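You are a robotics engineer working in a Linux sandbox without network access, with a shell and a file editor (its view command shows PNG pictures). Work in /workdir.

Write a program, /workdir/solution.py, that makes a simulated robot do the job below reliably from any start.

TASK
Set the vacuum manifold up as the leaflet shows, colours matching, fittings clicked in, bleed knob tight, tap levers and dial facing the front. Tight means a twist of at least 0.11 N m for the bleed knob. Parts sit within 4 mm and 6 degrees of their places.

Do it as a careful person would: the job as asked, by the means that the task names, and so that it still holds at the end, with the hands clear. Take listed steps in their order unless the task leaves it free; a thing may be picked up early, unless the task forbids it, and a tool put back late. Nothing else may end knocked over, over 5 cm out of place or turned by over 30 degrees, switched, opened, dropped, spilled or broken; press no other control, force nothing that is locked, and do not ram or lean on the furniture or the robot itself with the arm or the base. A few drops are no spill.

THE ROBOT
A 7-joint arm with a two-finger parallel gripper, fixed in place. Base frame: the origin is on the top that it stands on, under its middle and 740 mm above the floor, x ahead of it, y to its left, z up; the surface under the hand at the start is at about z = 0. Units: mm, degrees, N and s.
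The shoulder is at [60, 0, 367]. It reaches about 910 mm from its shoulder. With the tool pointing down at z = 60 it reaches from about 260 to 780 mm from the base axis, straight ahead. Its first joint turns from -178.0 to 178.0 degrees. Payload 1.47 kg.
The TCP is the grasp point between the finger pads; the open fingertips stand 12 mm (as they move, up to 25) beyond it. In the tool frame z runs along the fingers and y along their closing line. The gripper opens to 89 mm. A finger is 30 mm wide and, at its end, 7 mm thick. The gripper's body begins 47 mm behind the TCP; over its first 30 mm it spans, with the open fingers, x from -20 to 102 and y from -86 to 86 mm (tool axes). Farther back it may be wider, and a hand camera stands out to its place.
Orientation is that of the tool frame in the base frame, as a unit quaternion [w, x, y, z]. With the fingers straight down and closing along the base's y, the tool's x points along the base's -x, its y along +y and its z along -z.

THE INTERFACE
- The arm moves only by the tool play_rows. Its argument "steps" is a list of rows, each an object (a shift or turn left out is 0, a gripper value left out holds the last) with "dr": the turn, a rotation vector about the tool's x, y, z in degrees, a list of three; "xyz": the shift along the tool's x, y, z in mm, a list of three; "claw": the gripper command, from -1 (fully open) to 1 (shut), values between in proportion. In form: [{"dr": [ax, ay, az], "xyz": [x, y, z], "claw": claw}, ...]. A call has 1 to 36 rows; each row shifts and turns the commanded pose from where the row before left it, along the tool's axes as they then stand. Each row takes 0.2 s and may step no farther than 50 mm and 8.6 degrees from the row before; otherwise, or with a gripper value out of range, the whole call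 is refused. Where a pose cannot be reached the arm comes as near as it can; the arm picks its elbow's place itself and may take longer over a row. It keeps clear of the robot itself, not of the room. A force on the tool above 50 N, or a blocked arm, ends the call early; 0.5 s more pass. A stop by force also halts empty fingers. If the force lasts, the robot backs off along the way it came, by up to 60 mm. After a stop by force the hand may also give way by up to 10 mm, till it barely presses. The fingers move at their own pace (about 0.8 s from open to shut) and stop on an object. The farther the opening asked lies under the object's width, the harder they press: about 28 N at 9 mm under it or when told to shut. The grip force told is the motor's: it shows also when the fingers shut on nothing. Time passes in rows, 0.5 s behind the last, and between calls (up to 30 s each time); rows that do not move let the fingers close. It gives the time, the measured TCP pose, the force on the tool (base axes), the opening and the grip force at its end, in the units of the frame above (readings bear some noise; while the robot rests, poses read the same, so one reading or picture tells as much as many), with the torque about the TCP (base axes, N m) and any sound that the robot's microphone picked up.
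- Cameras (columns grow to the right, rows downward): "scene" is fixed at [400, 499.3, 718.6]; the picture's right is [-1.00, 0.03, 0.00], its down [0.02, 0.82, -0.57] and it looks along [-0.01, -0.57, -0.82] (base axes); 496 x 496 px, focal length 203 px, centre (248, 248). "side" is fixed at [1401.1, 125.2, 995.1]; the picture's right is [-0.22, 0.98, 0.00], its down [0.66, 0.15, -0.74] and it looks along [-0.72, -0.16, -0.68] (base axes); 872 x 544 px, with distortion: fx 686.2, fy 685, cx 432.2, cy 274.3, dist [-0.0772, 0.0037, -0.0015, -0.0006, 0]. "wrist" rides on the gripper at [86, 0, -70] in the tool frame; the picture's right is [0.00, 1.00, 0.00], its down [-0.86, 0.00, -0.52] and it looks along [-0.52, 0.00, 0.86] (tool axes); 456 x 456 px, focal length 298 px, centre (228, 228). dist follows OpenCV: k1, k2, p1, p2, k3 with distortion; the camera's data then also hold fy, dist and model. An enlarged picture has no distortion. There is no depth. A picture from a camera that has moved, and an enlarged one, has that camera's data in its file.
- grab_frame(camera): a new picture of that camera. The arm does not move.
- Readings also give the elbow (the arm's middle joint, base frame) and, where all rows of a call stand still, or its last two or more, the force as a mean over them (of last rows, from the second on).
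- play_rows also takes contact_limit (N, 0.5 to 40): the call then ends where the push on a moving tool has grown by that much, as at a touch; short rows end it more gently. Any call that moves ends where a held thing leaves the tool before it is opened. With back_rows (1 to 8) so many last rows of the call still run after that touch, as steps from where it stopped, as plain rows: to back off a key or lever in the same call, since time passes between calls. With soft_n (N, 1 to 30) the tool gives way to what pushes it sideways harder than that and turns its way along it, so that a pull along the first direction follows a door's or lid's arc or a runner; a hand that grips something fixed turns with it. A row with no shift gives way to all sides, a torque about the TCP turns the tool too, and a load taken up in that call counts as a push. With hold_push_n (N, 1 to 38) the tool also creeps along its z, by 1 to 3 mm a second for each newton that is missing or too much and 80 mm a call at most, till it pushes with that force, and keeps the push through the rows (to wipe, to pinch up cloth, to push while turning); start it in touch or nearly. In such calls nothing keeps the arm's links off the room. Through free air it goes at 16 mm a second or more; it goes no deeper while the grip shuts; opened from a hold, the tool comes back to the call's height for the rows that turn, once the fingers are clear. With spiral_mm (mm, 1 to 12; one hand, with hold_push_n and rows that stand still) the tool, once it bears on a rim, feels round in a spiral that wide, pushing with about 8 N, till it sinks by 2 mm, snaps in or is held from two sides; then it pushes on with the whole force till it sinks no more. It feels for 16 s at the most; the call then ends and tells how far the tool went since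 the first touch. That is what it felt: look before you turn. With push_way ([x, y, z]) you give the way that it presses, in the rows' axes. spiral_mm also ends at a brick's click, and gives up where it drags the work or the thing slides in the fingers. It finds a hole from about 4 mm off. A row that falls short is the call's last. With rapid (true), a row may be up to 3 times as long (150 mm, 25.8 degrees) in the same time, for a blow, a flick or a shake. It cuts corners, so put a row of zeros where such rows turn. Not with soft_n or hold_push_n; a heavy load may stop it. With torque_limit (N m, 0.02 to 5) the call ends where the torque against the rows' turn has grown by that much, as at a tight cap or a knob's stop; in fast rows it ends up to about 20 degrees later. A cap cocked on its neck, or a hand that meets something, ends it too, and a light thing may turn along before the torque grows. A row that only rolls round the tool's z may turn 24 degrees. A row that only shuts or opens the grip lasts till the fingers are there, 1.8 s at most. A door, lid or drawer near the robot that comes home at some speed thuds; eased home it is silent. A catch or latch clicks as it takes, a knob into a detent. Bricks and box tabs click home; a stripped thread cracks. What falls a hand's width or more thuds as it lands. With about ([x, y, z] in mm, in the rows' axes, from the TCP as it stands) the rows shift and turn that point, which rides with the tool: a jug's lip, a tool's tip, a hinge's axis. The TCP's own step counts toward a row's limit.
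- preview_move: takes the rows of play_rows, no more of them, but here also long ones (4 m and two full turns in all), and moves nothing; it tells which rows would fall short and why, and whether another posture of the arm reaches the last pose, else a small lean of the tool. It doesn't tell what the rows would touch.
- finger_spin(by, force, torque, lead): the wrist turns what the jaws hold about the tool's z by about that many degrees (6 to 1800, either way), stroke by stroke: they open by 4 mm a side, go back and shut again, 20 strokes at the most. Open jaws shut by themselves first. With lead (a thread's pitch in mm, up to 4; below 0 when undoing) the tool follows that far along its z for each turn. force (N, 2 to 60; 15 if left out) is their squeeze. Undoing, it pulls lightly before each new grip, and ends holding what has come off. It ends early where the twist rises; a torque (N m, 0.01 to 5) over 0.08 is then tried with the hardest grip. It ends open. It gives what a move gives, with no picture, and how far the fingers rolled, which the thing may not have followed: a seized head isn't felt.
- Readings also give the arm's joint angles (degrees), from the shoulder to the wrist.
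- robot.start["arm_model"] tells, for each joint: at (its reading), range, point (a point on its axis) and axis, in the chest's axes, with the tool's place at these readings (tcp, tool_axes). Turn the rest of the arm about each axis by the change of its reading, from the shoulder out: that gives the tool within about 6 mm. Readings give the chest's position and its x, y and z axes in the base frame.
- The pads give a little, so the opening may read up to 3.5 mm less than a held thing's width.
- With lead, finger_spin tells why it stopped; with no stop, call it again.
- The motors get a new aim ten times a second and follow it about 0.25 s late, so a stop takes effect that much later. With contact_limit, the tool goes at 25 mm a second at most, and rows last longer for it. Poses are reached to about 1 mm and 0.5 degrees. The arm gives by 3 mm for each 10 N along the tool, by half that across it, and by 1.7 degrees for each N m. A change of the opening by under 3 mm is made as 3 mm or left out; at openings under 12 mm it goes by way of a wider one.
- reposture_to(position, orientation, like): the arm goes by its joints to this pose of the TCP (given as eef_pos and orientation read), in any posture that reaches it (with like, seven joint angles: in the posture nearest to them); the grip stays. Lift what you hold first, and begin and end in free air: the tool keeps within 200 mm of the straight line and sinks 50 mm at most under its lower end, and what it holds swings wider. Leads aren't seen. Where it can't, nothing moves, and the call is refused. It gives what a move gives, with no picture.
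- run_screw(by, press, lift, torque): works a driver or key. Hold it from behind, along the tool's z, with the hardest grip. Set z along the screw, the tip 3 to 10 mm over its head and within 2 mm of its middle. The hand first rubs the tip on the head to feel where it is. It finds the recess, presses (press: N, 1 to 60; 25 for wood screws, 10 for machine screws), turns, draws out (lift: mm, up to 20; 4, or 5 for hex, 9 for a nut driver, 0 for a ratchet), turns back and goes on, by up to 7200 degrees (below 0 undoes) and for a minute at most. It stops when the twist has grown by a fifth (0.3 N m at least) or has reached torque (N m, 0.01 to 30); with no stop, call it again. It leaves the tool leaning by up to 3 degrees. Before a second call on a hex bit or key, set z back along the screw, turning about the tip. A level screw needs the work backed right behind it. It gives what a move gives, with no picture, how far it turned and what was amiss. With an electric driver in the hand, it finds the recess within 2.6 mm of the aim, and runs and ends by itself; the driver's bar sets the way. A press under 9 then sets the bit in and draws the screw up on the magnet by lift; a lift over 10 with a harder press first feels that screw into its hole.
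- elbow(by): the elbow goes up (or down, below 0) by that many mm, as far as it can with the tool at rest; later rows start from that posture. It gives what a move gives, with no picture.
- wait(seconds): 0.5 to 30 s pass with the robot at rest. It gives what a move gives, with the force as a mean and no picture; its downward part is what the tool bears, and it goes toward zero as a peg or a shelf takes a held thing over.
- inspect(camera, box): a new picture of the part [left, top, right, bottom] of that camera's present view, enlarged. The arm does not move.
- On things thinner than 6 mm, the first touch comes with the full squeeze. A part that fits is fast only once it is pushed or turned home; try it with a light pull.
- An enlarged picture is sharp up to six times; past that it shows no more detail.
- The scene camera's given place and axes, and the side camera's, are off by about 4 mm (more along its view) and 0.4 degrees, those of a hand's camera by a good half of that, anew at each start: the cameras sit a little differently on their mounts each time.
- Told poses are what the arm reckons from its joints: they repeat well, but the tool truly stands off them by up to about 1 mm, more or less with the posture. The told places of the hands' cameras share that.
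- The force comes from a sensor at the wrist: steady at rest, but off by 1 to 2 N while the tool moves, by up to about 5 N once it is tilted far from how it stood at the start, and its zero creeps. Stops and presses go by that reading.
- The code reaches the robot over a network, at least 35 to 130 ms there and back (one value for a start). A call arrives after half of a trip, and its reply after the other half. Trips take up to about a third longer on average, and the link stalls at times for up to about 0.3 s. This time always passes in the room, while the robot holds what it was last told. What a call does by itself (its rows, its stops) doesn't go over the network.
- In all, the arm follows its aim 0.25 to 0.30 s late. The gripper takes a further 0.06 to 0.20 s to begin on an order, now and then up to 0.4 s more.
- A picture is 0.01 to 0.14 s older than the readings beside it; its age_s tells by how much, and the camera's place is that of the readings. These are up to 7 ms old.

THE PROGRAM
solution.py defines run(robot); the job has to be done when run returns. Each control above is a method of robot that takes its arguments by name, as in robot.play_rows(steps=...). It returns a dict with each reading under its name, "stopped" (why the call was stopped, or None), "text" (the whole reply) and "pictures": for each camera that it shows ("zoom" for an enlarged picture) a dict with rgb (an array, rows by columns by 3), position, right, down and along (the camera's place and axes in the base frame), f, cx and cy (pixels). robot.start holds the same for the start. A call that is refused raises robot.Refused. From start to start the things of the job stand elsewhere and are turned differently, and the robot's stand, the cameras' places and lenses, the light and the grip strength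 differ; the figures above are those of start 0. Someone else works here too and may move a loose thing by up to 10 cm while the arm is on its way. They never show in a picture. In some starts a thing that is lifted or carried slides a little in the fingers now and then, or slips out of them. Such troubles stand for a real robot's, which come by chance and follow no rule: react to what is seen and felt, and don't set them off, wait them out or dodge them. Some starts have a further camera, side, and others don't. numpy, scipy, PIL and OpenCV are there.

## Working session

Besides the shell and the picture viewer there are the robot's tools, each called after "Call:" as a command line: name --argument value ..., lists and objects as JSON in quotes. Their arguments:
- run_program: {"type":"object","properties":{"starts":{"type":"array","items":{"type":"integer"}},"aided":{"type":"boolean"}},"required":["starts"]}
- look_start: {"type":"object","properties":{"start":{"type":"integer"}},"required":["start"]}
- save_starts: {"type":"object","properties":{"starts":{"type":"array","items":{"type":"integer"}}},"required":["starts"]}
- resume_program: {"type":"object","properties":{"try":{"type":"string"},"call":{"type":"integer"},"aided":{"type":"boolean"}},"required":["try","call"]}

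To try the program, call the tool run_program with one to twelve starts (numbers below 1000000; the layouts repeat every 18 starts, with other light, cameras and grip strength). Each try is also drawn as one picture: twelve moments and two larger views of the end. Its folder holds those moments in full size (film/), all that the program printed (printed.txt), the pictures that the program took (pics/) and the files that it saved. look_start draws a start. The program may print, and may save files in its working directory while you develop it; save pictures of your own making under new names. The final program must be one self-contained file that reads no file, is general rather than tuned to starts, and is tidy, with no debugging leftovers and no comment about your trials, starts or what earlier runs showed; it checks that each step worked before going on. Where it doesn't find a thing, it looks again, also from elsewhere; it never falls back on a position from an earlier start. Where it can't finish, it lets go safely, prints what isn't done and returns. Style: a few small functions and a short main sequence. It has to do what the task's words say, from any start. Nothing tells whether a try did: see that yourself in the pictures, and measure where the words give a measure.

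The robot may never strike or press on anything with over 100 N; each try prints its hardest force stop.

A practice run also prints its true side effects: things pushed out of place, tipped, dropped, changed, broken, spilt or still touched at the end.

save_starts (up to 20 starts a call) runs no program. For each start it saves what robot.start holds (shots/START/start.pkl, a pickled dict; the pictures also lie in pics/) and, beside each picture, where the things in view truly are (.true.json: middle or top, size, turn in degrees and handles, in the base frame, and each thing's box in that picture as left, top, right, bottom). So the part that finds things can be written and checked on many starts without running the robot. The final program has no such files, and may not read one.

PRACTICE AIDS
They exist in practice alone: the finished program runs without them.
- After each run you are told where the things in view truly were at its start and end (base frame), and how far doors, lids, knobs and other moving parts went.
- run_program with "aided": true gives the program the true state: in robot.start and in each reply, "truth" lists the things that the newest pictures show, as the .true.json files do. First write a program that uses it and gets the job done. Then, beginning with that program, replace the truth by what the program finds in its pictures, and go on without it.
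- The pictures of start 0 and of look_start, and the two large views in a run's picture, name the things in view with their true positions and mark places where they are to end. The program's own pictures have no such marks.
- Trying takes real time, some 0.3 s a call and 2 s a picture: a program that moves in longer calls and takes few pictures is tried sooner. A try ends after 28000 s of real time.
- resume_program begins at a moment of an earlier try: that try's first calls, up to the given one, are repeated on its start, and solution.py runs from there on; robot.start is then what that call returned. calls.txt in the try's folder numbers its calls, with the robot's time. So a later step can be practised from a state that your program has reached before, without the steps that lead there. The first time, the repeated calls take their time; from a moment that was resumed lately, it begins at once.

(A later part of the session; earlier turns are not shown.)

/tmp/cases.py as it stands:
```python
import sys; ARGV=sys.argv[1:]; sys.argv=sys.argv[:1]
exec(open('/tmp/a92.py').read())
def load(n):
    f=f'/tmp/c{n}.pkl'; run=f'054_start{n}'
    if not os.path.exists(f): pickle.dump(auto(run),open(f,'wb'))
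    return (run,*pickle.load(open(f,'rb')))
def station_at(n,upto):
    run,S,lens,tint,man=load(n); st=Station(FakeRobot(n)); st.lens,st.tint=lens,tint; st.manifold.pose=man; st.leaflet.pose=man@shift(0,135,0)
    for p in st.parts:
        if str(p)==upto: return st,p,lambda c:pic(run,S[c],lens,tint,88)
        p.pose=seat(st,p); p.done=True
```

```bash
cd /workdir; cat src/c_vision.py
```

```text
# ---------------------------------------------------------------- pictures

MATCH = 50
BY_FINGER, BY_PLATE = 1, 2


def ramp(value, low, high):
    return np.clip((value - low) / (high - low), 0, 1)


def chroma(rgb):
    return np.log((rgb[..., [0, 2]] + 6) / (rgb[..., [1]] + 6))


def bench_tint(rgb):
    """The chroma of the pale green bench, against which all other colours are judged."""
    pixels = rgb.reshape(-1, 3).astype(np.float32)
    tints = chroma(pixels[pixels[:, 1] > 90])
    greenness = -tints.sum(1)
    likely = tints[(greenness > 0.14) & (greenness < 0.45) & (np.abs(tints).max(1) < 0.35)]
    return np.median(likely, axis=0) if len(likely) > 0.05 * len(pixels) else None


def levelled(rgb, tint):
    """The picture with its brightness scaled so that the bench is at 170."""
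    rgb = rgb.astype(np.float32)
    bench = rgb[..., 1][(np.abs(chroma(rgb) - tint).max(-1) < 0.05) & (rgb[..., 1] > 60)]
    return rgb * (np.clip(170 / np.median(bench), 0.7, 1.6) if bench.size > 0.01 * rgb.size else 1)


def surround(light, scale):
    """The brightness with every dark spot filled in that is under 50 mm long, given the pixels per mm."""
    small = cv2.resize(light, None, fx=0.5 / scale, fy=0.5 / scale, interpolation=cv2.INTER_AREA)
    filled = []
    for angle in range(0, 180, 10):
        end = np.round(12 * turn(Z, angle)[:2, 0]).astype(int)
        line = cv2.line(np.zeros((25, 25), np.uint8), (12 - end).tolist(), (12 + end).tolist(), 1)
        filled.append(cv2.erode(cv2.dilate(small, line | line[::-1, ::-1]), line | line[::-1, ::-1]))
    return cv2.resize(cv2.erode(np.min(filled, axis=0), np.ones((3, 3))), light.shape[::-1])


def paint_maps(rgb, tint, scale):
    """For each paint, how well each pixel matches it, in whole numbers from 0 to MATCH."""
    smooth = cv2.GaussianBlur(rgb, (0, 0), 0.7)
    a, b = np.moveaxis(chroma(smooth) - np.float32(tint), -1, 0)
    light = smooth.max(-1) / 170
    lit = ramp(light, 0.15, 0.25)
    maps = {"red": ramp(a, 0.35, 0.6) * ramp(b, -0.55, -0.35) * lit,
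            "yellow": ramp(-b, 0.12, 0.35) * ramp(a, 0.02, 0.14) * ramp(a + 0.6 * b, 0.45, 0.25) * lit,
            "green": ramp(-a, 0.12, 0.28) * ramp(b, 0.1, 0) * lit,
            "blue": ramp(b, 0.17, 0.3) * lit}
    plain = 1 - np.maximum.reduce(list(maps.values()))
    grey = plain * ramp(a, 0.05, 0.11)
    maps.update(metal=grey * ramp(light, 0.3, 0.45), white=grey * ramp(light, 0.6, 0.9),
                black=plain * ramp(light, 0.66, 0.48), hole=ramp(light, 1.25, 0.5),
                spot=plain * ramp(light / (surround(light, scale) + 0.01), 0.95, 0.8) * ramp(a, 0.02, 0.07),
                dark=np.maximum(grey, plain * ramp(light, 0.4, 0.3)) * np.clip(-5 * np.log(light + 0.1), 0, 5),
                clear=plain, bench=plain * ramp(a, 0.11, 0.05) * ramp(light, 0.2, 0.3))
    maps.update(sheet=1 - maps["bench"], mirror=np.maximum(maps["metal"], 0.35), glass=plain * ramp(a, 0.01, 0.06))
    return {paint: np.uint8(MATCH * match + 0.5) for paint, match in maps.items()}


def lookup(image, pixels):
    pixels = np.float32(pixels)
    return cv2.remap(image, pixels[..., 0], pixels[..., 1], cv2.INTER_LINEAR, borderMode=cv2.BORDER_REPLICATE)


def disc(width):
    return cv2.getStructuringElement(cv2.MORPH_ELLIPSE, (int(width) | 1,) * 2)


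def fill(image, outline, value):
    cv2.fillConvexPoly(image, np.int32(np.round(np.clip(outline, -5000, 5000) * 16)), value, shift=4)


class View:
    """A picture of the wrist camera, with the place it was taken from."""

    def __init__(self, rgb, f, centre, tool, lens, opening, tint):
        self.rgb, self.f, self.centre = rgb, f, np.asarray(centre) - 0.5
        self.tool, self.opening, self.size = tool, opening, rgb.shape[:2]
        self.set_lens(lens)
        self.colour_blind = False
        self.paints = paint_maps(rgb, tint, max(0.5, f / self.eye[2]))
        self.hidden = np.zeros(self.size, np.uint8)
        self.hide(CLOUDS["plate"], BY_PLATE)
        for (xs, ys, zs), side in itertools.product(hand_boxes(opening)[:4], (1, -1)):
            finger = block("any", xs + (-1, 1), side * (ys + (0, 1)), zs + (0, 1))
            self.hide(apply(tool, finger.rings.reshape(-1, 3)), BY_FINGER)

    def hide(self, points, by):
        pixels = self.project(points[(points - self.eye) @ self.pose[:3, 2] > 20])
        if len(pixels) > 2:
            fill(self.hidden, cv2.convexHull(np.float32(pixels)), by)

    def match(self, paint, pixels):
        return np.float32(lookup(self.paints[paint], pixels)) / MATCH

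    def set_lens(self, lens):
        self.pose = self.tool @ lens
        self.eye = self.pose[:3, 3]

    def project(self, points):
        local = (points - self.eye) @ self.pose[:3, :3]
        return self.centre + self.f * local[..., :2] / np.maximum(local[..., 2:], 5)

    def rays(self, pixels):
        flat = (np.asarray(pixels, float) - self.centre) / self.f
        return flat @ self.pose[:3, :2].T + self.pose[:3, 2]

    def at_height(self, pixels, z):
        rays = self.rays(pixels)
        return self.eye + rays * (z - self.eye[2]) / np.minimum(rays[..., 2:], -0.05)

    def scale(self, point):
        """Pixels per mm at a point."""
        return self.f / max((point - self.eye) @ self.pose[:3, 2], 5)

    def shows(self, points, margin=2):
        pixels = self.project(points)
        inside = ((pixels > margin) & (pixels < np.array(self.size[::-1]) - margin - 1)).all(-1)
        u, v = np.where(inside[:, None], pixels, 0).round().astype(int).T
        between_fingers = np.abs((points - self.tool[:3, 3]) @ self.tool[:3, 1]) < self.opening / 2 + 2
        return inside & np.choose(self.hidden[v, u], (True, between_fingers, points[:, 2] > PLATE_TOP))


def draw(thing, view):
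    """The thing's solids as seen: (paint, outline in the picture, the same in space), the farthest first."""
    drawn = []
    for solid in SHAPES[thing.kind]:
        if solid.paint != "glass" or thing.pose[2, 2] < 0.5:
            points = apply(thing.pose, solid.rings.reshape(-1, 3))
            pixels = view.project(points)
            hull = cv2.convexHull(np.float32(pixels), returnPoints=False)[:, 0]
            order = (solid.layer, -np.linalg.norm(points.mean(0) - view.eye))
            drawn.append((order, thing.paint(solid.paint), pixels[hull], points[hull]))
    return [item[1:] for item in sorted(drawn, key=lambda item: item[0])]


def silhouettes(things, view):
    mask = np.zeros(view.size, np.uint8)
    for thing in things:
        for _, outline, _ in draw(thing, view):
            fill(mask, outline, 1)
    return mask


def likeness(thing, view):
    """How well the picture bears out the thing at its pose, from 0 to 1, and what share of the thing it shows."""
    drawn = draw(thing, view)
    shown = view.shows(np.concatenate([points for _, _, points in drawn])).mean()
    if shown < 0.3:
        return 0, 0
    rim = max(2, int(2.5 * view.scale(thing.pose[:3, 3])))
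    pixels = np.concatenate([outline for _, outline, _ in drawn])
    low = np.maximum(pixels.min(0).astype(int) - rim - 1, 0)
    high = np.minimum(pixels.max(0).astype(int) + rim + 2, view.size[::-1])
    crop = np.s_[low[1]:high[1], low[0]:high[0]]
    paints = ["", *dict.fromkeys(paint for paint, _, _ in drawn)]
    labels = np.zeros((high - low)[::-1], np.uint8)
    for paint, outline, _ in drawn:
        fill(labels, outline - low, paints.index(paint))
    clear = (view.hidden[crop] == 0) | (np.linalg.norm(thing.middle() - view.tool[:3, 3]) < 45)
    scores, weights = [], []
    for index, paint in enumerate(paints):
        area = (labels == index) & clear
        if paint in ("", "any", "clear", "shiny", "hole") or area.sum() < 12:
            continue
        match = view.paints[paint][crop] / MATCH
        score = np.minimum(match[area], 1).mean()
        if paint == thing.paint(SIGNS.get(thing.kind, [""])[0]):
            around = (cv2.dilate(np.uint8(area), np.ones((2 * rim + 1,) * 2)) > 0) & ~area & clear
            around &= ~np.isin(paints, ("any", "clear"))[labels]
            score -= 0.7 * match[around].sum() / max(around.sum(), 1)
        scores.append(max(score, 0.05))
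        weights.append(area.sum() ** 0.25)
    return (np.exp(np.average(np.log(scores), weights=weights)), shown) if scores else (0, 0)


def ranked(scored):
    return sorted(scored, key=lambda item: -item[0])


def likeness_in(thing, views):
    """The likeness in paints and edges over several pictures, where those that agree count the most."""
    scores, shares = np.reshape([likeness(thing, view) for view in views], (-1, 2)).T.astype(float)
    for index in np.flatnonzero(scores):
        scores[index] = np.sqrt(scores[index] * edge_support(thing, views[index]))
    return np.sqrt(scores ** 2 @ shares / max(shares.sum(), 0.8))


def outline_samples(thing, view):
    """Points on the thing's visible paint borders: in space, in the picture, outward normals, paints within."""
    drawn = draw(thing, view)
    labels = np.zeros(view.size, np.float32)
    for index, (_, outline, _) in enumerate(drawn):
        fill(labels, outline, index + 1)
    paints = np.array([""] + [paint for paint, _, _ in drawn])
    for index, (paint, outline, points) in enumerate(drawn):
        sides = np.roll(outline, -1, 0) - outline
        lengths = np.linalg.norm(sides, axis=1)
        ends = np.r_[0, np.cumsum(lengths)]
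        if paint == "any" or ends[-1] < 10:
            continue
        at = np.arange(1, ends[-1], max(2.5, ends[-1] / 110))
        side = np.searchsorted(ends, at) - 1
        share = ((at - ends[side]) / lengths[side])[:, None]
        spots = points[side] * (1 - share) + np.roll(points, -1, 0)[side] * share
        pixels = view.project(spots)
        normals = unit(sides[side][:, ::-1] * (1, -1))
        normals *= np.sign(((pixels - outline.mean(0)) * normals).sum(1))[:, None]
        within, beyond = (labels[tuple(np.clip(pixels + k * normals, 0, np.array(view.size[::-1]) - 1)
                                       .round().astype(int).T[::-1])].astype(int) for k in (-2, 2))
        keep = (within == index + 1) & (paints[beyond] != paint) & (beyond <= index) & view.shows(spots, 4)
        keep &= (paint != "clear") | (beyond > 0)
        if keep.any():
            yield spots[keep], pixels[keep], normals[keep], paint


def find_edges(thing, view, reach):
    """Points of the thing, and for each the plane through the camera in which its edge is seen, with a weight."""
    if not view.shows(thing.cloud()[::20]).any():
        return np.zeros((0, 7))
    scale = view.scale(thing.middle())
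    steps = np.arange(-int(reach * scale) - 7, int(reach * scale) + 7.1, 0.5)
    found = [np.zeros((0, 7))]
    for spots, pixels, normals, paint in outline_samples(thing, view):
        line = pixels[:, None] + steps[:, None] * normals[:, None]
        drop = (np.full(line.shape[:2], 0.3) if paint == "shiny" else
                -gaussian_filter1d(view.match(paint, line), 4, axis=1, order=1) * 10)
        colours = lookup(view.rgb, line)
        if view.colour_blind:
            drop, colours = np.maximum(drop, 0.35), 26 * np.sqrt(colours)
        slope = np.linalg.norm(gaussian_filter1d(colours, 1.6, axis=1, order=1), axis=2)
        nearness = np.exp(-0.5 * (steps / (reach * scale + 1.5)) ** 2)
        peaks = (slope >= np.roll(slope, 1, 1)) & (slope >= np.roll(slope, -1, 1))
        merit = peaks * np.maximum(drop, 0) * np.sqrt(slope) * nearness
        rows, best = np.arange(len(line)), merit[:, 1:-1].argmax(1) + 1
        before, top, after = (slope[rows, best + k] for k in (-1, 0, 1))
        offset = steps[best] + 0.25 * np.clip((after - before) / (2 * top - before - after + 1e-6), -1, 1)
        edge = pixels + offset[:, None] * normals
        planes = unit(np.cross(view.rays(edge), view.rays(edge + normals[:, ::-1] * (1, -1))))
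        weight = ramp(drop[rows, best], 0.1, 0.5) * ramp(top, 1, 4) * (np.abs(offset) < reach * scale + 2.5)
        found.append(np.c_[spots, planes, weight])
    return np.concatenate(found)


def edge_support(thing, view, tolerance=0.7):
    """The share of the thing's outlines that has an edge of the picture on it."""
    edges = find_edges(thing, view, 0.8)
    gaps = ((edges[:, :3] - view.eye) * edges[:, 3:6]).sum(1) / (tolerance + 0.7 / view.scale(thing.middle()))
    return np.minimum(2 * edges[:, 6], 1) @ np.exp(-0.5 * gaps ** 2) / (len(edges) + 1)


ON_BENCH = (10, 10, 0.05, 0.02, 0.02, 15)


def fit(thing, views, leeway=ON_BENCH, axes=np.eye(3), reaches=(5, 3, 1.5, 0.8), lens=None, lens_leeway=(1,) * 6):
    """The thing, moved till its edges match the pictures; leeway is how far it may be off along and about axes.

    With a lens (the camera's pose on the hand), that is fitted too, turning about the fingertips, and changed in place.
    """
    pivot, start = frame(axes, thing.middle()), thing.pose
    first_lens, tips = None if lens is None else lens.copy(), apply(inv(CAMERA), (0, 0, 5))
    leeway = np.r_[leeway, lens_leeway]
    change = np.zeros(12)
    for reach in reaches:
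        rows = []
        for view in views:
            edges = find_edges(thing, view, reach)
            spots, planes, weight = edges[:, :3], edges[:, 3:6], edges[:, 6]
            noise = 0.05 + 0.4 / view.scale(thing.middle())
            slopes = [np.c_[planes @ at[:3, :3], np.radians(np.cross(spots - at[:3, 3], planes) @ at[:3, :3])]
                      for at in (pivot, view.pose @ shift(tips))]
            rows.append(np.c_[slopes[0], -slopes[1] * (lens is not None), ((spots - view.eye) * planes).sum(1),
                              np.full(len(edges), noise), weight * min(1, 60 / (weight.sum() + 1))])
        rows = np.concatenate(rows)
        slopes, (gaps, noise, weight) = rows[:, :12], rows[:, 12:].T
        step = np.zeros(12)
        for spread in (reach, reach / 2, reach / 4, reach / 8):
            trust = weight / noise ** 2 / (1 + ((gaps + slopes @ step) / (noise + spread / 2)) ** 2) ** 2
            step = -np.linalg.solve((slopes.T * trust) @ slopes + np.diag(leeway ** -2.0),
                                    (slopes.T * trust) @ gaps + change / leeway ** 2)
        change += step
        thing = thing.at(pivot @ twist(change[:6]) @ inv(pivot) @ start)
        if lens is not None:
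            lens[:] = first_lens @ about(tips, twist(change[6:]))
            for view in views:
                view.set_lens(lens)
    return thing


def fit_lengthwise(thing, views, leeway=ON_BENCH):
    """Fits a long thing from several places along its length, since its long edges match at all of them."""
    options = []
    for x in range(-48, 49, 12):
        found = fit(thing.at(thing.pose @ shift(x, 0, 0)), views, leeway, reaches=(8, 5, 3, 1.5, 0.8))
        options.append((likeness_in(found, views) * (1 if x else 1.15), found))
    return ranked(options)[0][1]


def fit_in_hand(thing, view):
    """The held thing as the picture shows it: where it was taken, unless it has clearly slid or turned on the pads."""
    view.colour_blind = True
    pads, options = view.tool @ shift(0, 0, 13), []
    firm = fit(thing, [view], (0.1, 0.05, 0.1, 0.05, 0.05, 0.05), pads[:3, :3], (1.5, 0.8))
    slips = [(0, shift(aside * view.pose[:3, 1]) @ pads @ turn(Y, angle) @ inv(pads) @ thing.pose)
             for angle in range(-18, 19, 6) for aside in (-4, 0, 4)]
    rolls = [(0.03, thing.pose @ about((0, 0, 40), turn(Y, angle))) for angle in range(-15, 16, 3)]
    for cost, pose in slips + rolls * (thing.kind == "gauge"):
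        slid = fit(thing.at(pose), [view], (1, 0.05, 1, 0.3, 2, 0.5), pads[:3, :3], (3, 1.5, 0.8))
        change = untwist(inv(pads) @ slid.pose @ inv(thing.pose) @ pads) / (5, 5, 5, 10, 10, 10)
        options.append((edge_support(slid, view, 0.25) - 0.02 * change @ change - cost, slid))
    merit, slid = ranked(options)[0]
    return slid if merit > 1.1 * edge_support(firm, view, 0.25) + 0.02 else thing


def patches(thing, view, known, sign):
    """Middle and long direction, in the picture, of each patch that could be the thing's telltale one."""
    paint, _, (least, most) = sign
    mask = np.uint8((view.paints[thing.paint(paint)] > MATCH / 2) & (known == 0) & (view.hidden == 0))
    scale = view.f / view.eye[2]
    if paint == "spot":
        mask = np.uint8(cv2.blur(np.float32(mask), (int(22 * scale) + 1,) * 2) > 0.3)
    elif paint == "white":
        mask = cv2.morphologyEx(cv2.medianBlur(mask, 5), cv2.MORPH_OPEN, disc(4 * scale))
    elif thing.kind == "tap":
        mask = cv2.morphologyEx(mask, cv2.MORPH_CLOSE, disc(10 * scale))
    for contour in cv2.findContours(mask, cv2.RETR_EXTERNAL, cv2.CHAIN_APPROX_NONE)[0]:
        if len(contour) > 11:
            flat = np.float32(view.at_height(contour[:, 0], 20)[:, :2])
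            moments = cv2.moments(cv2.convexHull(flat))
            if least < moments["m00"] < most:
                middle = np.array([moments["m10"] / moments["m00"], moments["m01"] / moments["m00"], 20])
                yield view.project(middle), heading((moments["mu20"] - moments["mu02"], 2 * moments["mu11"])) / 2


def guesses(thing, view, known, sign):
    """Poses in which the thing would account for a patch in the picture."""
    for pixel, direction in patches(thing, view, known, sign):
        for rest in thing.rests():
            upright = thing.at(rest).upright()
            if thing.kind in (*ROUND, "carrier") and upright:
                count = 1
            elif thing.kind in ("lid", "gauge", "knob") or (thing.kind == "tap" and upright):
                count = 60 if thing.kind == "lid" else 18
            else:
                count = 2
            spot = view.at_height(pixel, apply(rest, sign[1])[2])
            turned = [turn(Z, direction + k * 360 / count) @ rest for k in range(count)]
            slides = range(-48, 49, 12) if thing.kind == "carrier" else [0]
            yield [shift(spot - apply(pose, sign[1])) @ pose @ shift(x, 0, 0) for pose in turned for x in slides]


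def resting_fit(thing, views, reaches=(5, 3, 1.5, 0.8)):
    """Fits a thing that rests somewhere; one that lies on its side may also have rolled, or be propped up."""
    if thing.upright():
        return fit(thing, views, reaches=reaches)
    axes = turn(Z, heading(thing.pose[:3, 2]))[:3, :3]
    roll = 15 if thing.kind == "tap" else 0.02
    if len(views) > 1:
        propped = fit(thing, views, (10, 10, 3, roll, 6, 15), axes, reaches)
        if abs(propped.pose[2, 2] - thing.pose[2, 2]) > 0.07 and thing.cloud()[:, 2].min() < thing.level() + 4:
            thing = propped.set_on(thing.level() - 0.5)
    rolled = fit(thing, views, (10, 10, 0.05, roll, 0.05, 15), axes, reaches).pose
    return thing.at(raised(rolled, (thing.pose - rolled)[2, 3]))


def right_way_round(thing, views):
    """The thing's pose, turned about if it is the gauge seen back to front: only its dial has a dark hub."""
    sight, view = max(((unit(apply(inv(thing.pose), view.eye) - (0, 0, 40))[1], view) for view in views),
                      key=lambda option: abs(option[0]))
    if thing.kind != "gauge" or abs(sight) < 0.25:
        return thing.pose
    face = np.stack(np.meshgrid(np.linspace(-10, 10, 41), np.copysign(11, sight), np.linspace(30, 50, 41)), -1)[0]
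    light = lookup(view.rgb, view.project(apply(thing.pose, face))).mean(-1) + 5
    hub = (light / cv2.morphologyEx(light, cv2.MORPH_CLOSE, disc(11)))[10:-10, 10:-10].min() < 0.6
    return thing.pose @ turn(Z, 180 * (hub == (sight > 0)))


def alike(thing, other):
    change = untwist(inv(thing.pose) @ other.pose)
    return np.abs(change / (4, 4, 4, 15, 15, 360 if thing.kind in ROUND else 15)).max() < 1


def sightings(thing, views, others, allowed=lambda thing: True):
    """The likeliest poses of the thing in the pictures, apart from the other things, as (likeness, thing)."""
    found = []
    for view, sign in itertools.product(views, thing.signs()):
        for poses in guesses(thing, view, silhouettes(others, view), sign):
            options = [thing.at(pose) for pose in poses]
            if allowed(options[0]):
                judges = views if len(views) < 3 else [view]
                for _, option in ranked((sum(likeness(o, v)[0] for v in judges), o) for o in options)[:2]:
                    option = resting_fit(option, judges, (5, 2.5))
                    found.append((likeness_in(option, judges), option))
    distinct = []
    for score, option in ranked(found):
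        if score > 0.3 and not any(alike(option, other) for other in distinct):
            distinct.append(option)
    fitted = [resting_fit(option, views) for option in distinct[:10] + [thing] * (thing.pose is not None)]
    return ranked((likeness_in(option, views), option) for option in fitted)


def directions(count):
    """So many directions, spread evenly over the sphere."""
    return [apply(turn(Z, 137.5 * k), (np.sqrt(1 - z * z), 0, z)) for k, z in enumerate(np.linspace(.99, -.99, count))]


def meeting_points(thing, views, others, sign):
    """The points where lines of sight to the thing's telltale patch meet, from two pictures."""
    paint, _, (least, most) = sign
    sights = [[view.rays(pixel) for pixel, _ in
               patches(thing, view, silhouettes(others, view), (paint, None, (least / 2, 6 * most)))] for view in views]
    for first, second in itertools.product(*sights):
        ranges = np.linalg.lstsq(np.c_[first, -second], views[1].eye - views[0].eye, rcond=None)[0]
        ends = views[0].eye + ranges[0] * first, views[1].eye + ranges[1] * second
        if ranges.min() > 40 and np.linalg.norm(ends[0] - ends[1]) < 12 and ends[0][2] > -10:
            yield np.mean(ends, axis=0)


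def free_fit(thing, views, reaches=(3, 1.5, 0.8)):
    """Fits a thing in all six ways; a round one is given its x uppermost, as in its resting poses."""
    is_round = thing.kind in ROUND
    pose = fit(thing, views, (10, 10, 10, 15, 15, 0.1 if is_round else 15), thing.pose[:3, :3], reaches).pose
    return thing.at(pose @ turn(Z, heading(pose[2]) * is_round))


def stray_sightings(thing, views, others):
    """Like sightings, for a small part that may lie anyhow and on anything, and from just two pictures."""
    sign, found = thing.signs()[-1], []
    spins = [turn(Z, angle) for angle in range(0, 360, 360 if thing.kind in ROUND else 45)]
    for point in meeting_points(thing, views, others, sign):
        options = [thing.at(shift(point) @ swing(Z, axis) @ spin @ shift(-np.array(sign[1])))
                   for axis in directions(120) for spin in spins]
        for _, option in ranked((sum(likeness(o, view)[0] for view in views), o) for o in options)[:5]:
            option = free_fit(free_fit(option, views, (8, 5, 3)), views)
            found.append((min(likeness_in(option, [view]) for view in views), option))
    return ranked(found)
```

```bash
cd /workdir; cat src/g_plan.py src/h_seats.py
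```

```text
# ---------------------------------------------------------------- choosing grasps

# Where a part may be held: a cost, the spot between the pads, the width there, and the closing line (None: any).
HOLDS = {
    "carrier": [(0, (0, 0, 64), 16, None)],
    "lid": [*((abs(x) / 25, (x, 0, 28.5), 58, Y) for x in (0, 25, -25, 45, -45, 60, -60)),
            *((6, (x, 0, 40), 13.5, X) for x in (36, -36))],
    "vial": [(0, (0, 0, 52), 18.6, None), (0.5, (0, 0, 36), 18.6, None), (2, (0, 0, 30), 61, Z)],
    "knob": [(0, (0, 0, 23), 27.6, None), (3, (0, 0, 17), 27.6, None), (7, (0, 0, 5), 14, None)],
    "nipple": [(0, (0, 0, 22), 16, None), (0, (0, 0, 39.5), 9, None), (0.5, (0, 0, 42), 9, None),
               (2, (0, 0, 23), 47, Z)],
    "gauge": [(0, (0, 0, 42), 40, X), *((1, (0, 0, 40), 40, turn(Y, angle)[:3, 0]) for angle in (30, -30)),
              (2, (0, 0, 30), 61, Z), (0, (0, 0, 44), 22, Y)],
    "tap": [(-1, (0, -4.7, 16), 22, Y), (0, (0, -4.7, 20), 22, Y), (2, (0, 0, 29), 12.6, None),
            (2, (0, -8, 17), 14.6, X), (2, (0, 0, 17.3), 35.5, Z), (2.5, (0, 0, 32), 12.6, None),
            (4, (0, -18.3, 16), 14.6, X)],
    "cartridge": [*((cost, (0, 0, z), 17.4, None) for cost, z in ((0, 50), (0, 38), (1, 58), (1.5, 24))),
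                  (2, (0, 0, 36.5), 74, Z), (4, (0, 0, 71), 22, None)],
}
TILTS = (0, 8, 15, 30, 38, 45, 52, 60)
# How a part may be put down on the bench.
ASIDE = {"carrier": standing(0), "lid": standing(0), "vial": standing(0), "knob": [lying(3.1, lean=54), lying(13.4)],
         "nipple": [lying(8)], "gauge": [lying(11, -90)], "cartridge": [lying(8.8)],
         "tap": [lying(6.3, spin) for spin in (0, 90, 180)]}
RISES = (0, 8, 18, 35, 60)
# How far each finger may stand off a part that it goes past, with a cost.
TAKING = (0, 7), (0.5, 4), (1.5, 2.5)
SWIVELLING = (0, 22), (0.3, 16), (0.8, 11), (1.5, 7)
LEAVING = (0, 5), (0.3, 3)
NO_WAY = (np.inf, None, None)


@dataclass
class Grasp:
    """The tool's pose on a part, the width held, and the openings to take and to leave it with.

    The fingers swivel the part by an angle about a spot as they shut; first is the tool's pose before any slip.
    """
    tool: np.ndarray
    width: float
    wide: float = 0
    leave: float = 0
    swivel: np.ndarray = None
    first: np.ndarray = None

    def settled(self, thing):
        """The pose that the fingers give a thing as they shut on it."""
        return thing.pose if self.swivel is None else thing.pose @ self.swivel


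def slant(pose):
    return angle_between(pose[:3, 2], -Z)


def closing_lines(line, up):
    """The directions in which the fingers may close for a hold, on a thing that rests with this side up."""
    if line is None and abs(up[2]) > 0.98:
        lines = [turn(Z, angle)[:3, 0] for angle in range(0, 180, 15)]
    elif line is None:
        lines = [apply(turn(Z, lean), unit(np.cross(Z, up))) for lean in (0, 10, -10, 18, -18)]
    else:
        lines = [apply(turn(up, skew), line) for skew in ((0, 8, -8) if line is Z else (0,)) if abs(line @ up) < 0.3]
    return lines + [-y for y in lines]


def grasps(thing, holds=None):
    """The ways to hold a thing as it rests now, with a cost for holding it by the pads' edge or with a slanted hand."""
    up, floor = thing.pose[2, :3], thing.level() + 1.3
    for cost, spot, width, line in holds or HOLDS[thing.kind]:
        for y, tilt in itertools.product(closing_lines(line, up), {*TILTS, *(-tilt for tilt in TILTS)}):
            z = turn(y, tilt)[:3, :3] @ unit(y * (y @ up) - up)
            asides = (0, 6, 10, 12) if abs(tilt) > 20 else (0,) if up[2] > 0.98 else (0, 4, -4, 10, -10)
            for aside in np.copysign(1, tilt) * np.array(asides):
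                tips = frame(np.c_[np.cross(y, z), y, z], spot) @ shift(aside, 0, -fingertip(width))
                deepest = (min(hand_floor(thing.pose @ tips, width + more) for more in (0, 6)) - floor) / -(z @ up)
                for depth in {min(11, deepest), min(6, deepest)}:
                    tool = tips @ shift(0, 0, depth)
                    if depth > 2.5 and hand_gap(tool, width, CLOUDS[thing.kind], 1) > -0.5:
                        yield (cost + (tilt / 45) ** 2 + 3 * abs(y @ up) + (11 - depth) / 6 + abs(aside) / 20,
                               Grasp(tool, width))


def swivelling_grasps(room, thing):
    """The ways to meet a round thing on its side askew, for where the hand has no room or reach to meet it square."""
    for hold in HOLDS[thing.kind][:2] if thing.kind in ROUND and abs(thing.pose[2, 2]) < 0.3 else ():
        square = list(grasps(thing, [hold]))
        for angle in (20, -20, 35, -35, 50, -50):
            swivel = about(hold[1], turn(thing.pose[2, :3], angle))
            more = 2 + abs(angle) / 20 + 3 * (room.distance(thing.at(thing.pose @ swivel).cloud(), 2.5) < 2.5)
            yield from ((cost + more, replace(grasp, swivel=swivel)) for cost, grasp in square)


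def clearance(room, thing, grasp, spares):
    """The cost of going down onto a thing or up from it, and the opening that goes past everything best."""
    pose, options = grasp.settled(thing) @ grasp.tool, [NO_WAY[:2]]
    shut = room.gap(pose, grasp.width) * (hand_floor(pose, grasp.width) > 0.8)
    for cost, spare in spares:
        opening = min(grasp.width + 2 * spare, FULLY_OPEN)
        gap = shut * (hand_floor(pose, opening) > 0.8)
        for between in np.arange(grasp.width + 15, opening, 15) if gap > 0.5 else ():
            gap = min(gap, room.gap(pose, between))
        for rise in RISES:
            if gap > 0.5:
                gap = min(gap, room.gap(raised(pose, rise), opening))
                gap *= hand_gap(inv(thing.pose) @ raised(pose, rise), opening, CLOUDS[thing.kind], 1) > 0.5
        if gap > 0.5:
            options.append((cost + 3 / gap - 0.5, opening))
        if gap == shut:
            break
    return min(options)


def access(room, thing, grasp, spares):
    """The cost of having the hand on a thing, for want of room or of reach, and the opening to come or go with."""
    pose = grasp.settled(thing) @ grasp.tool
    key = spares, grasp.width, np.int32(np.round(pose * (20, 20, 20, 1))).tobytes()
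    if key not in room.costs:
        cost, opening = clearance(room, thing, grasp, spares)
        joints = room.posture(pose) if opening else None
        if joints is None or any(room.posture(raised(pose, rise), joints) is None for rise in (112, 55)):
            room.costs[key] = NO_WAY[:2]
        else:
            failures = sum(np.abs(untwist(inv(pose) @ failed)).max() < 20 for failed in room.tried)
            strain = np.array([joints[4] / 120, min(joints[5] - 30, 0) / 40, joints[6] / 400])
            room.costs[key] = cost + 3 * failures + strain @ strain, opening
    return room.costs[key]


def slant_costs(places, grasp):
    """The places' own costs, plus one for the slant at which the hand would stand there."""
    tools = np.array([pose for _, pose in places]) @ grasp.tool
    slants = np.degrees(np.arccos(np.clip(-tools[:, 2, 2], -1, 1)))
    possible = (slants < 64) & (np.abs(tools[:, 2, 1]) < 0.35)
    return np.where(possible, [cost for cost, _ in places] + (slants / 45) ** 2, np.inf)


def best_place(room, thing, grasp, places, most=12):
    """The cheapest of the places (cost, pose) to leave a held thing at: its cost, the opening there, and its pose."""
    costs, best, grasp = slant_costs(places, grasp), NO_WAY, replace(grasp, swivel=None)
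    for k in np.argsort(costs):
        if costs[k] + 0.25 < min(most, best[0]):
            cost, opening = access(room, thing.at(places[k][1]), grasp, LEAVING)
            if costs[k] + cost < min(most, best[0]):
                best = costs[k] + cost, opening, places[k][1]
    return best


def plan_transfer(room, thing, choice, places, most=12):
    """The cheapest way to take a thing to one of the places with one of the grasps: its cost, grasp and place."""
    best = NO_WAY
    for least, cost, grasp in sorted(((cost + slant_costs(places, grasp).min(), cost, grasp)
                                      for cost, grasp in choice), key=lambda option: option[0]):
        if least + 0.25 < min(most, best[0]):
            taking, wide = access(room, thing, grasp, TAKING if grasp.swivel is None else SWIVELLING)
            leaving, leave, place = best_place(room, thing, grasp, places, min(most, best[0]) - cost - taking)
            if leave:
                best = cost + taking + leaving, replace(grasp, wide=wide, leave=leave), place
    return best


def free_spots(room, manifold, size):
    """Places on the bench, apart from each other, with the most room around them and in the easiest reach."""
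    spots = apply(manifold.pose, [(x, y, 0) for x in range(-300, 440, 15) for y in range(-280, 110, 15)])
    space = cKDTree(room.points[room.points[:, 2] < 120, :2]).query(spots[:, :2])[0] - size
    merit = np.minimum(space, 70) - np.abs(np.linalg.norm(spots[:, :2] - room.arm.shoulder[:2], axis=1) - 470) / 5
    merit[space < 0] = -np.inf
    while np.isfinite(merit.max()):
        spot = spots[merit.argmax()]
        merit[np.linalg.norm(spots - spot, axis=1) < 70] = -np.inf
        yield spot


def squared(thing):
    """The thing as the shutting fingers will set it: a tap on its side rolls till its lever is upright or level."""
    up = thing.pose[2, :3]
    if thing.kind != "tap" or abs(up[2]) > 0.9:
        return thing
    return thing.at(thing.pose @ turn(Z, (heading(up) + 45) % 90 - 45))


def stops(room, manifold, thing, places):
    """The poses on the bench from which a thing could be taken to one of the places, each with the cost of that.

    A thing that rests on its head is first let down on its side, or a tap on its lever and foot, anywhere.
    """
    spots, is_tap = list(itertools.islice(free_spots(room, manifold, 30), 4)), thing.kind == "tap"
    upturned = thing.pose[2, 2] < (-0.3 if is_tap else -0.9)
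    for rest in [lying(24), lying(24, 180)] + [lying(1.7, -90, 46)] * is_tap if upturned else ASIDE[thing.kind]:
        onward = sorted(((cost + best_place(room, thing, grasp, places)[0], grasp)
                         for cost, grasp in grasps(thing.at(rest)) if cost < 4 - 3.8 * rest[2, 2] and not upturned),
                        key=lambda option: option[0])
        for spot, yaw in itertools.product(spots, range(0, 360, 30)):
            moved, least = thing.at(turn(Z, yaw) @ rest), 0 if upturned else 12
            moved.pose = shift((spot - moved.middle()) * (1, 1, 0)) @ moved.pose
            for cost, grasp in onward if room.distance(moved.cloud(), 12) >= 12 else ():
                if cost + 0.5 < least:
                    least = min(least, cost + access(room, moved, grasp, TAKING)[0])
            if least < 12:
                yield least, raised(moved.pose, 1.5)


def plan_detour(room, manifold, thing, places, most):
    """The cheapest way to put a thing down somewhere from where it can then be taken to one of the places."""
    options, choice = list(stops(room, manifold, thing, places)), [*grasps(thing), *swivelling_grasps(room, thing)]
    return plan_transfer(room, thing, choice, options, most) if options else NO_WAY

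# ---------------------------------------------------------------- where the parts belong

# For each kind: what takes it, the height of its foot there when it is home, and how far the foot is then sunk in.
SEATS = {
    "carrier": ("manifold", TANK_FLOOR, TANK_RIM - TANK_FLOOR),
    "vial": ("carrier", 4, 28),
    "lid": ("manifold", TANK_RIM - 21, 21),
    "knob": ("manifold", BAR_TOP - 7, 7),
    "nipple": ("manifold", BAR_TOP - 12, 12),
    "gauge": ("manifold", BAR_TOP - 11, 11),
    "tap": ("lid", 43 - 8, 8),
    "cartridge": ("tap", 35 - 8, 8),
}
DROP_IN = ("carrier", "vial", "lid")
# The parts that have to face the front: how far down the fingertips go to turn them, and the width there.
FLATS = {"gauge": ((0, 0, 50), 22), "tap": ((0, -4.7, 12), 22)}


def host(station, part):
    kind = SEATS[part.kind][0]
    return station.manifold if kind == "manifold" else station.part(kind, part.colour)


def seat(station, part):
    """The part's pose when it is home."""
    base = host(station, part)
    x, y = (BAR_X[part.kind], BAR_Y) if part.kind in BAR_X else (0, 0)
    if part.kind in ("vial", "tap"):
        x = PORT_X[part.colour]
    pose = base.pose if base is station.manifold or base.done else seat(station, base)
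    return pose @ shift(x, y, SEATS[part.kind][1])


def places(station, part):
    """The poses in which to put the part in, with a cost where it would have to be turned afterwards."""
    angles = {"lid": [0], "carrier": [0, 180]}.get(part.kind, range(0, 360, 15))
    return [(5 * (angle != 0 and part.kind in FLATS), seat(station, part) @ turn(Z, angle)) for angle in angles]


def offset(station, part):
    """How far the part is from its seat: along x, y and z, and about them."""
    return untwist(inv(seat(station, part)) @ part.pose)


def azimuth(station, part):
    return heading((inv(seat(station, part)) @ part.pose)[:3, 0])


def in_hole(station, part):
    """Whether the part stands in its hole; a loose cartridge that leans much cannot be pushed home."""
    lean = 6 if part.kind == "cartridge" and not part.done else 25
    return (part.pose is not None and (np.abs(offset(station, part)[:3]) < (5, 5, 9)).all()
            and angle_between(part.pose[:3, 2], Z) < lean)


def move_with_fittings(station, thing, pose):
    for part in station.parts:
        if host(station, part) is thing and in_hole(station, part):
            move_with_fittings(station, part, pose @ inv(thing.pose) @ part.pose)
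    thing.pose = pose


def follow_manifold(station):
    """Looks for the manifold around its last place."""
    manifold = station.manifold
    if station.aim_camera(apply(manifold.pose, (0, BAR_Y, 0)), 520):
        for score, found in sightings(manifold, [station.wide_view()], [])[:1]:
            if score > SURE:
                move_with_fittings(station, manifold, found.pose)


def sight_hole(station, part):
    """Measures where the part's hole is now: the lid and the carrier have play, and the manifold stands loose."""
    base = station.part("lid") if part.kind == "cartridge" else host(station, part)
    hole = apply(seat(station, part), (0, 0, SEATS[part.kind][2]))
    if part.kind in LARGE:
        hole = apply(base.pose, (0, BAR_Y, BAR_TOP))
    station.arm.open_to(FULLY_OPEN)
    views = station.look_over(hole, 85, (0, 180, 270, 90), 10)
    found = fit_lengthwise(base, views, (3, 3, 0.05, 0.02, 0.02, 1)) if views else base
    note_host(station, base, found, views)
    if likeness_in(found, views) < 0.35:
        follow_manifold(station)
        raise Setback(f"the {base} is not where it was")
    move_with_fittings(station, base, found.pose)


def look_at_seat(station, part):
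    """Looks for the part in or beside its hole, and notes just how it stands; returns the views of it, if any."""
    home = part.at(seat(station, part))
    station.arm.open_to(FULLY_OPEN)
    sides = ((0, 180, 270, 90), 10) if part.kind in DROP_IN else ((225, 315, 270, 180, 0), 40)
    views = station.look_over(home.middle(), 140 if part.kind in LARGE else 60, *sides)
    for view in views:
        view.colour_blind = part.kind not in DROP_IN
    start = raised(home.pose, 3 * (not part.done and part.kind not in DROP_IN))
    if in_hole(station, part):
        start = start @ turn(Z, azimuth(station, part))
    lean = 0.3 if part.kind in LARGE else 3
    leeway = (4, 4, 3, lean, lean, 2 if part.kind in LARGE else 8 if part.kind in FLATS else 0.1)
    options = []
    for angle in range(0, 360, 20 if part.kind in FLATS else 360) if views else ():
        found = fit(part.at(start @ turn(Z, angle)), views, leeway)
        merit = likeness_in(found, views) * sum(edge_support(found, view, 0.2) for view in views)
        options.append((merit * (1.1 if abs(wrap(angle)) < 30 else 1), found))
    for _, found in ranked(options)[:1]:
        note_seen(station, part, found, views)
        if likeness_in(found, views) > (0.4 if part.kind == "carrier" else 0.48):
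            part.pose = right_way_round(found, views)
            return views
    return [] if part.done else station.find_stray(part, views)
```

```bash
cd /workdir; cat src/a_geometry.py src/b_models.py; cat /tmp/t10.py; cat dev/cases.py
```

```text
"""Sets the vacuum manifold up as its leaflet shows.

Everything is found with the wrist camera, by fitting simple models of the parts to the edges in its pictures.
Lengths are in mm, angles in degrees, poses are 4 x 4 matrices in the base frame.
"""
import itertools
import re
from contextlib import suppress
from dataclasses import dataclass, replace
from functools import cache

import cv2
import numpy as np
from scipy.ndimage import gaussian_filter1d
from scipy.spatial import cKDTree
from scipy.spatial.transform import Rotation

X, Y, Z = np.eye(3)


class Setback(Exception):
    """A step did not work; looking again and retrying may cure it."""


# A picture in which nothing can be fitted counts as a setback too.
SETBACKS = Setback, ValueError, cv2.error


# ---------------------------------------------------------------- geometry

def unit(v):
    return np.asarray(v, float) / (np.linalg.norm(v, axis=-1, keepdims=True) + 1e-12)


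def frame(axes=np.eye(3), origin=(0, 0, 0)):
    pose = np.eye(4)
    pose[:3, :3], pose[:3, 3] = axes, origin
    return pose


def shift(*xyz):
    return frame(origin=np.ravel(xyz))


def turn(axis, angle):
    return frame(Rotation.from_rotvec(unit(axis) * angle, degrees=True).as_matrix())


def twist(xyz_and_turn):
    return frame(Rotation.from_rotvec(xyz_and_turn[3:], degrees=True).as_matrix(), xyz_and_turn[:3])


def untwist(pose):
    return np.r_[pose[:3, 3], Rotation.from_matrix(pose[:3, :3]).as_rotvec(degrees=True)]


def inv(pose):
    return frame(pose[:3, :3].T, -pose[:3, :3].T @ pose[:3, 3])


def apply(pose, points):
    return np.asarray(points, float) @ pose[:3, :3].T + pose[:3, 3]


def about(point, motion):
    return shift(point) @ motion @ shift(-np.asarray(point, float))


def raised(pose, by):
    return shift(0, 0, by) @ pose


def heading(v):
    return np.degrees(np.arctan2(v[1], v[0]))


def wrap(angle):
    return (angle + 180) % 360 - 180


def angle_between(a, b):
    return np.degrees(np.arccos(np.clip(unit(a) @ unit(b), -1, 1)))


def swing(a, b):
    """The least turn that takes direction a to direction b."""
    return turn(np.cross(a, b), angle_between(a, b))

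# ---------------------------------------------------------------- the things

@dataclass
class Solid:
    """A convex piece of a thing between two like rings of points. Higher layers are drawn over lower ones.

    The paint "own" is the part's colour, "shiny" shows nothing but edges, "any" and "clear" just hide what is
    behind them, and "glass" shows only on a vial that has fallen over.
    """
    paint: str
    rings: np.ndarray
    layer: int = 0

    def moved(self, pose):
        return Solid(self.paint, apply(pose, self.rings), self.layer)

    def surface(self, spacing):
        closed = np.concatenate([self.rings, self.rings[:, :1]], 1)
        steps = np.ceil(np.linalg.norm(np.diff(closed[0], axis=0), axis=1) / spacing).astype(int)
        at = np.concatenate([i + np.arange(n) / n for i, n in enumerate(steps)])
        low, high = (np.stack([np.interp(at, np.arange(len(ring)), column) for column in ring.T], 1) for ring in closed)
        sheets = [(low, high), (low, low.mean(0)), (high, high.mean(0))]
        return np.concatenate([np.linspace(a, b, int(np.linalg.norm(a - b, axis=1).min() / spacing) + 2).reshape(-1, 3)
                               for a, b in sheets])


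def drum(paint, z0, z1, diameter, top_diameter=None, at=(0, 0), layer=0):
    angles = np.linspace(0, 2 * np.pi, 40, endpoint=False)
    return Solid(paint, np.array([np.c_[at[0] + d / 2 * np.cos(angles), at[1] + d / 2 * np.sin(angles), np.full(40, z)]
                                  for z, d in ((z0, diameter), (z1, top_diameter or diameter))]), layer)


def block(paint, xs, ys, zs, layer=0):
    corners = [(xs[0], ys[0]), (xs[1], ys[0]), (xs[1], ys[1]), (xs[0], ys[1])]
    return Solid(paint, np.array([[(x, y, z) for x, y in corners] for z in zs], float), layer)


def facing_front(z):
    return shift(0, 0, z) @ turn(X, 90)


# Each thing has its origin under its foot, z up and its front toward -y.
COLOURS = ("red", "yellow", "green", "blue")
PORT_X = dict(zip(COLOURS, (-80, -36, 36, 80)))
BAR_X = {"nipple": -66, "gauge": 0, "knob": 66}
BAR_Y, BAR_TOP, TANK_FLOOR, TANK_RIM, RACK_TOP, PLATE_TOP = -65, 34, 17, 98, 18, 100
SHAPES = {
    "manifold": [block("blue", (-130, 130), (-86, 38), (0, 8)),
                 block("any", (-85, 85), (BAR_Y - 14, BAR_Y + 14), (8, BAR_TOP), 1),
                 block("white", (-85, 85), (BAR_Y - 14, BAR_Y + 14), (BAR_TOP, BAR_TOP), 2),
                 *[drum("hole", BAR_TOP, BAR_TOP, 8.4, at=(x, BAR_Y), layer=3) for x in BAR_X.values()],
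                 *[block("any", (-120, 120), ys, (8, TANK_RIM), 4) for ys in ((-29, -24), (24, 29))],
                 *[block("any", xs, (-29, 29), (8, TANK_RIM), 4) for xs in ((-120, -115), (115, 120))]],
    "leaflet": [block("sheet", (-220, 220), (0, 310), (0, 0)).moved(turn(X, 60))],
    "plate": [block("any", (-130, 139), (-130, 215), (68, PLATE_TOP))],
    "stand": [drum("any", PLATE_TOP, 300, 130, at=(60, 0)), drum("any", PLATE_TOP, 1000, 70, at=(-100, 170))],
    "keep-out": [block("any", (-137, 146), (-137, 222), (85, 107)), drum("any", 115, 300, 170, at=(60, 0))],
    "fingers": [block("black", (-14.05, 15.15), (side * 44.4, side * 52.15), (-10, 11)) for side in (1, -1)],
    "carrier": [block("any", (-111.5, 111.5), (-20.5, 20.5), (0, 8)),
                block("any", (-109, 109), (-18.5, 18.5), (8, 32)),
                block("white", (-109, 109), (-18.5, 18.5), (32, 32), 1),
                *[drum("hole", 32, 32, 19.2, at=(x, 0), layer=2) for x in PORT_X.values()],
                drum("any", 32, 76, 16, layer=3)],
    "lid": [block("any", (-120, 120), (-29, 29), (21.5, 33)),
            block("white", (-120, 120), (-29, 29), (33, 33), 1),
            *[drum(colour, 33, 33, 31.6, at=(x, 0), layer=2) for colour, x in PORT_X.items()],
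            *[drum("any", 33, 43, 14, 12, at=(x, 0), layer=3) for x in PORT_X.values()]],
    "vial": [drum("glass", 0, 21.6, 18.2), drum("own", 21.6, 54.3, 18.3), drum("clear", 54.3, 60, 18.3)],
    "knob": [drum("yellow", 0, 7, 7.6), drum("yellow", 7, 14, 14), drum("dark", 14, 27.5, 26.7),
             drum("black", 27.5, 27.5, 4.2)],
    "nipple": [drum("yellow", 0.3, 12, 8.8), drum("yellow", 12.3, 27.7, 16), drum("yellow", 28, 46, 8.8)],
    "gauge": [drum("yellow", 0.3, 11, 8), block("yellow", (-7.5, 7.5), (-7.5, 7.5), (11, 20)),
              *[drum(paint, z0, z1, d).moved(facing_front(40))
                for paint, z0, z1, d in (("mirror", -11, -11, 38), ("shiny", -10, 10, 40), ("white", 11, 11, 35.5))]],
    "tap": [drum("white", 0, 8, 4.5), drum("own", 8, 34.6, 12.5, 11.8),
            drum("black", 6.3, 11, 5.6).moved(facing_front(16)),
            block("black", (-7.2, 7.2), (-15.6, -11), (13.6, 18.7))],
    "cartridge": [drum("white", 0, 8, 4.5), drum("white", 8, 12, 11, 17.3), drum("white", 12, 26.2, 17.3),
                  drum("own", 26.2, 64.3, 17.4), drum("white", 64.3, 70, 17.3), drum("white", 70, 72, 22),
                  drum("shiny", 72, 72, 14.2)],
}
ROUND, LARGE = ("vial", "knob", "nipple", "cartridge"), ("carrier", "lid")


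def cloud_of(solids, spacing):
    points = np.concatenate([solid.surface(spacing) for solid in solids if solid.paint != "hole"])
    return points[np.unique(np.round(points / (0.7 * spacing)), axis=0, return_index=True)[1]]


CLOUDS = {kind: cloud_of(solids, 5 if kind in ("leaflet", "plate", "stand", "keep-out") else 2.5)
          for kind, solids in SHAPES.items()}


def lying(height, spin=0, lean=90):
    """A pose on the bench with the foot toward +x and the foot's middle at this height."""
    return shift(0, 0, height) @ turn(Y, -lean) @ turn(Z, spin)


def standing(*heights):
    return [shift(0, 0, z) for z in heights]


# How a thing is found: the paint of a telltale patch, the patch's middle, its area, and how the thing may rest.
SIGNS = {
    "manifold": ("white", (0, BAR_Y, BAR_TOP), (2500, 8000), standing(0)),
    "lid": ("red", (PORT_X["red"], 0, 33), (350, 900), standing(0)),
    "carrier": ("white", (0, 0, 30), (3500, 14000), standing(0)),
    "vial": ("own", (0, 0, 36), (50, 1100), standing(0) + [lying(9.3)]),
    "knob": ("spot", (0, 0, 21), (200, 1900), standing(0, RACK_TOP - 7) + [lying(3.1, lean=54), lying(13.4)]),
    "nipple": ("yellow", (0, 0, 22), (170, 750), [lying(8)]),
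    "gauge": ("yellow", (0, 0, 12), (70, 450),
              [lying(11, -90), lying(11, 90), lying(3.7, 0, 66), lying(3.7, 180, 66)]),
    "tap": ("own", (0, 0, 23), (60, 520), standing(RACK_TOP - 8) + [lying(6.3, spin) for spin in (0, 90, 180)]),
    "cartridge": ("own", (0, 0, 45), (350, 1000), [lying(8.8), lying(20.2, lean=100)]),
}
# The knob's dark head merges with a rack that it lies against; then its brass stem tells.
STEM = "yellow", (0, 0, 9), (60, 300)
# How else a part may come to rest when it falls, as its spin and lean: on its head, or a tap on its lever.
FALLEN = {**dict.fromkeys(ROUND, [(0, 180)]), "tap": [(0, 180), (-90, 121), (-90, 46)]}


@dataclass(eq=False)
class Thing:
    kind: str
    colour: str = ""
    pose: np.ndarray = None
    done: bool = False
    square: bool = True
    handled: bool = False
    detours: int = 0
    searches: int = 0

    def __str__(self):
        return f"{self.colour} {self.kind}".strip()

    def paint(self, name):
        return self.colour if name == "own" else name

    def at(self, pose):
        return replace(self, pose=pose)

    def upright(self):
        """Whether it stands on its foot or on its head."""
        return abs(self.pose[2, 2]) > 0.99

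    def level(self):
        """The height of what it lies on: the bench or a rack."""
        return RACK_TOP if self.cloud()[:, 2].min() > RACK_TOP - 4 else 0

    def set_on(self, level):
        return self.at(raised(self.pose, level - self.cloud()[:, 2].min()))

    def signs(self):
        return [SIGNS[self.kind][:3]] + [STEM] * (self.kind == "knob")

    def rests(self):
        """The ways in which it may rest; a small part that has been in the hand may have fallen, also onto a rack."""
        usual = SIGNS[self.kind][3]
        if not self.handled or self.kind in LARGE:
            return usual
        rests = usual + [self.at(lying(0, spin, lean)).set_on(0).pose for spin, lean in FALLEN.get(self.kind, ())]
        return rests + [raised(rest, RACK_TOP) for rest in rests if self.at(rest).cloud()[:, 2].min() < 4]

    def cloud(self):
        return apply(self.pose, CLOUDS[self.kind])

    def middle(self):
        return apply(self.pose, (CLOUDS[self.kind].min(0) + CLOUDS[self.kind].max(0)) / 2)


# ---------------------------------------------------------------- the hand's shape

CAMERA = frame(np.array([[0, 1, 0], [-.8553, 0, -.5181], [-.5181, 0, .8553]]).T, (86, 0, -70))
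FULLY_OPEN = 88


def fingertip(opening):
    """How far the fingertips stand beyond the TCP."""
    return np.interp(opening, (0, 22, 45, 67, 89), (24, 24.3, 23, 19, 12))


@cache
def hand_boxes(opening):
    """The hand's +y half as boxes (x, y, z ranges) in the tool frame, the pad first."""
    y, tip = opening / 2, fingertip(opening)
    elbow = np.interp(opening, (0, 45, 89), (52, 72, 87))
    return np.array([[(-15, 15), (y, y + 7), (tip - 38, tip)],
                     [(-7, 7), (y + 7, y + 14), (tip - 40, tip - 8)],
                     [(-12, 12), (y + 2, y + 19), (tip - 52, tip - 39)],
                     [(-12, 12), (y + 2, y + 33), (tip - 70, tip - 49)],
                     [(-6, 6), (y + 20, elbow), (tip - 100, tip - 56)],
                     [(-27, 31), (-52, 52), (-85, -47)],
                     [(-39, 39), (-52, 52), (-170, -85)],
                     [(-56, 80), (-17, 17), (-132, -80)],
                     [(76, 110), (-15, 15), (-100, -64)],
                     [(-55, 55), (-58, 58), (-300, -150)]], float)
exec(open('/workdir/dev/cases.py').read())
R='058_start102'; st=fullstate(R,'red_tap'); k=st.part('tap','red'); k.handled=True
ims=[]
for f in sorted(glob.glob(f'/workdir/runs/{R}/k*hover_red_tap.pkl'))[1:]:
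    d,vs,t=K(f); print(f[-30:],t.pose.round(2)[2],squared(t).pose.round(2)[2],t.pose[:3,3].round(),heading(t.pose[:3,2])); ims.append(overlay(vs[0],[t]))
S=shots_of(R); c=[c for c in S if c>413+1775][:6]; print(c)
vs=[pic(R,S[n],st.lens,st.tint) for n in c[-4:]]
ims+=[overlay(v,[]) for v in vs[:3]]
mont([cv2.resize(i,(400,400)) for i in ims],'/tmp/m.png',3,None)
k.pose=t.pose
room=st.cluttered_room(k); goals=places(st,k)
for rest in ASIDE['tap']:
    on=sorted(((round(float(cost + best_place(room, k, g, goals)[0]),1), g.width, round(slant(rest@g.tool))) for cost,g in grasps(k.at(rest)) if cost<4-3.8*rest[2,2]))
    print(rest[2].round(2),on[:6])
import sys; ARGV=sys.argv[1:]; sys.argv=sys.argv[:1]
exec(open('/workdir/dev/a92.py').read())
def load(n):
    f=f'/tmp/c{n}.pkl'; run=f'054_start{n}'
    if not os.path.exists(f): pickle.dump(auto(run),open(f,'wb'))
    return (run,*pickle.load(open(f,'rb')))
def station_at(n,upto):
    run,S,lens,tint,man=load(n); st=Station(FakeRobot(n)); st.lens,st.tint=lens,tint; st.manifold.pose=man; st.leaflet.pose=man@shift(0,135,0)
    for p in st.parts:
        if str(p)==upto: return st,p,lambda c:pic(run,S[c],lens,tint,88)
        p.pose=seat(st,p); p.done=True
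```

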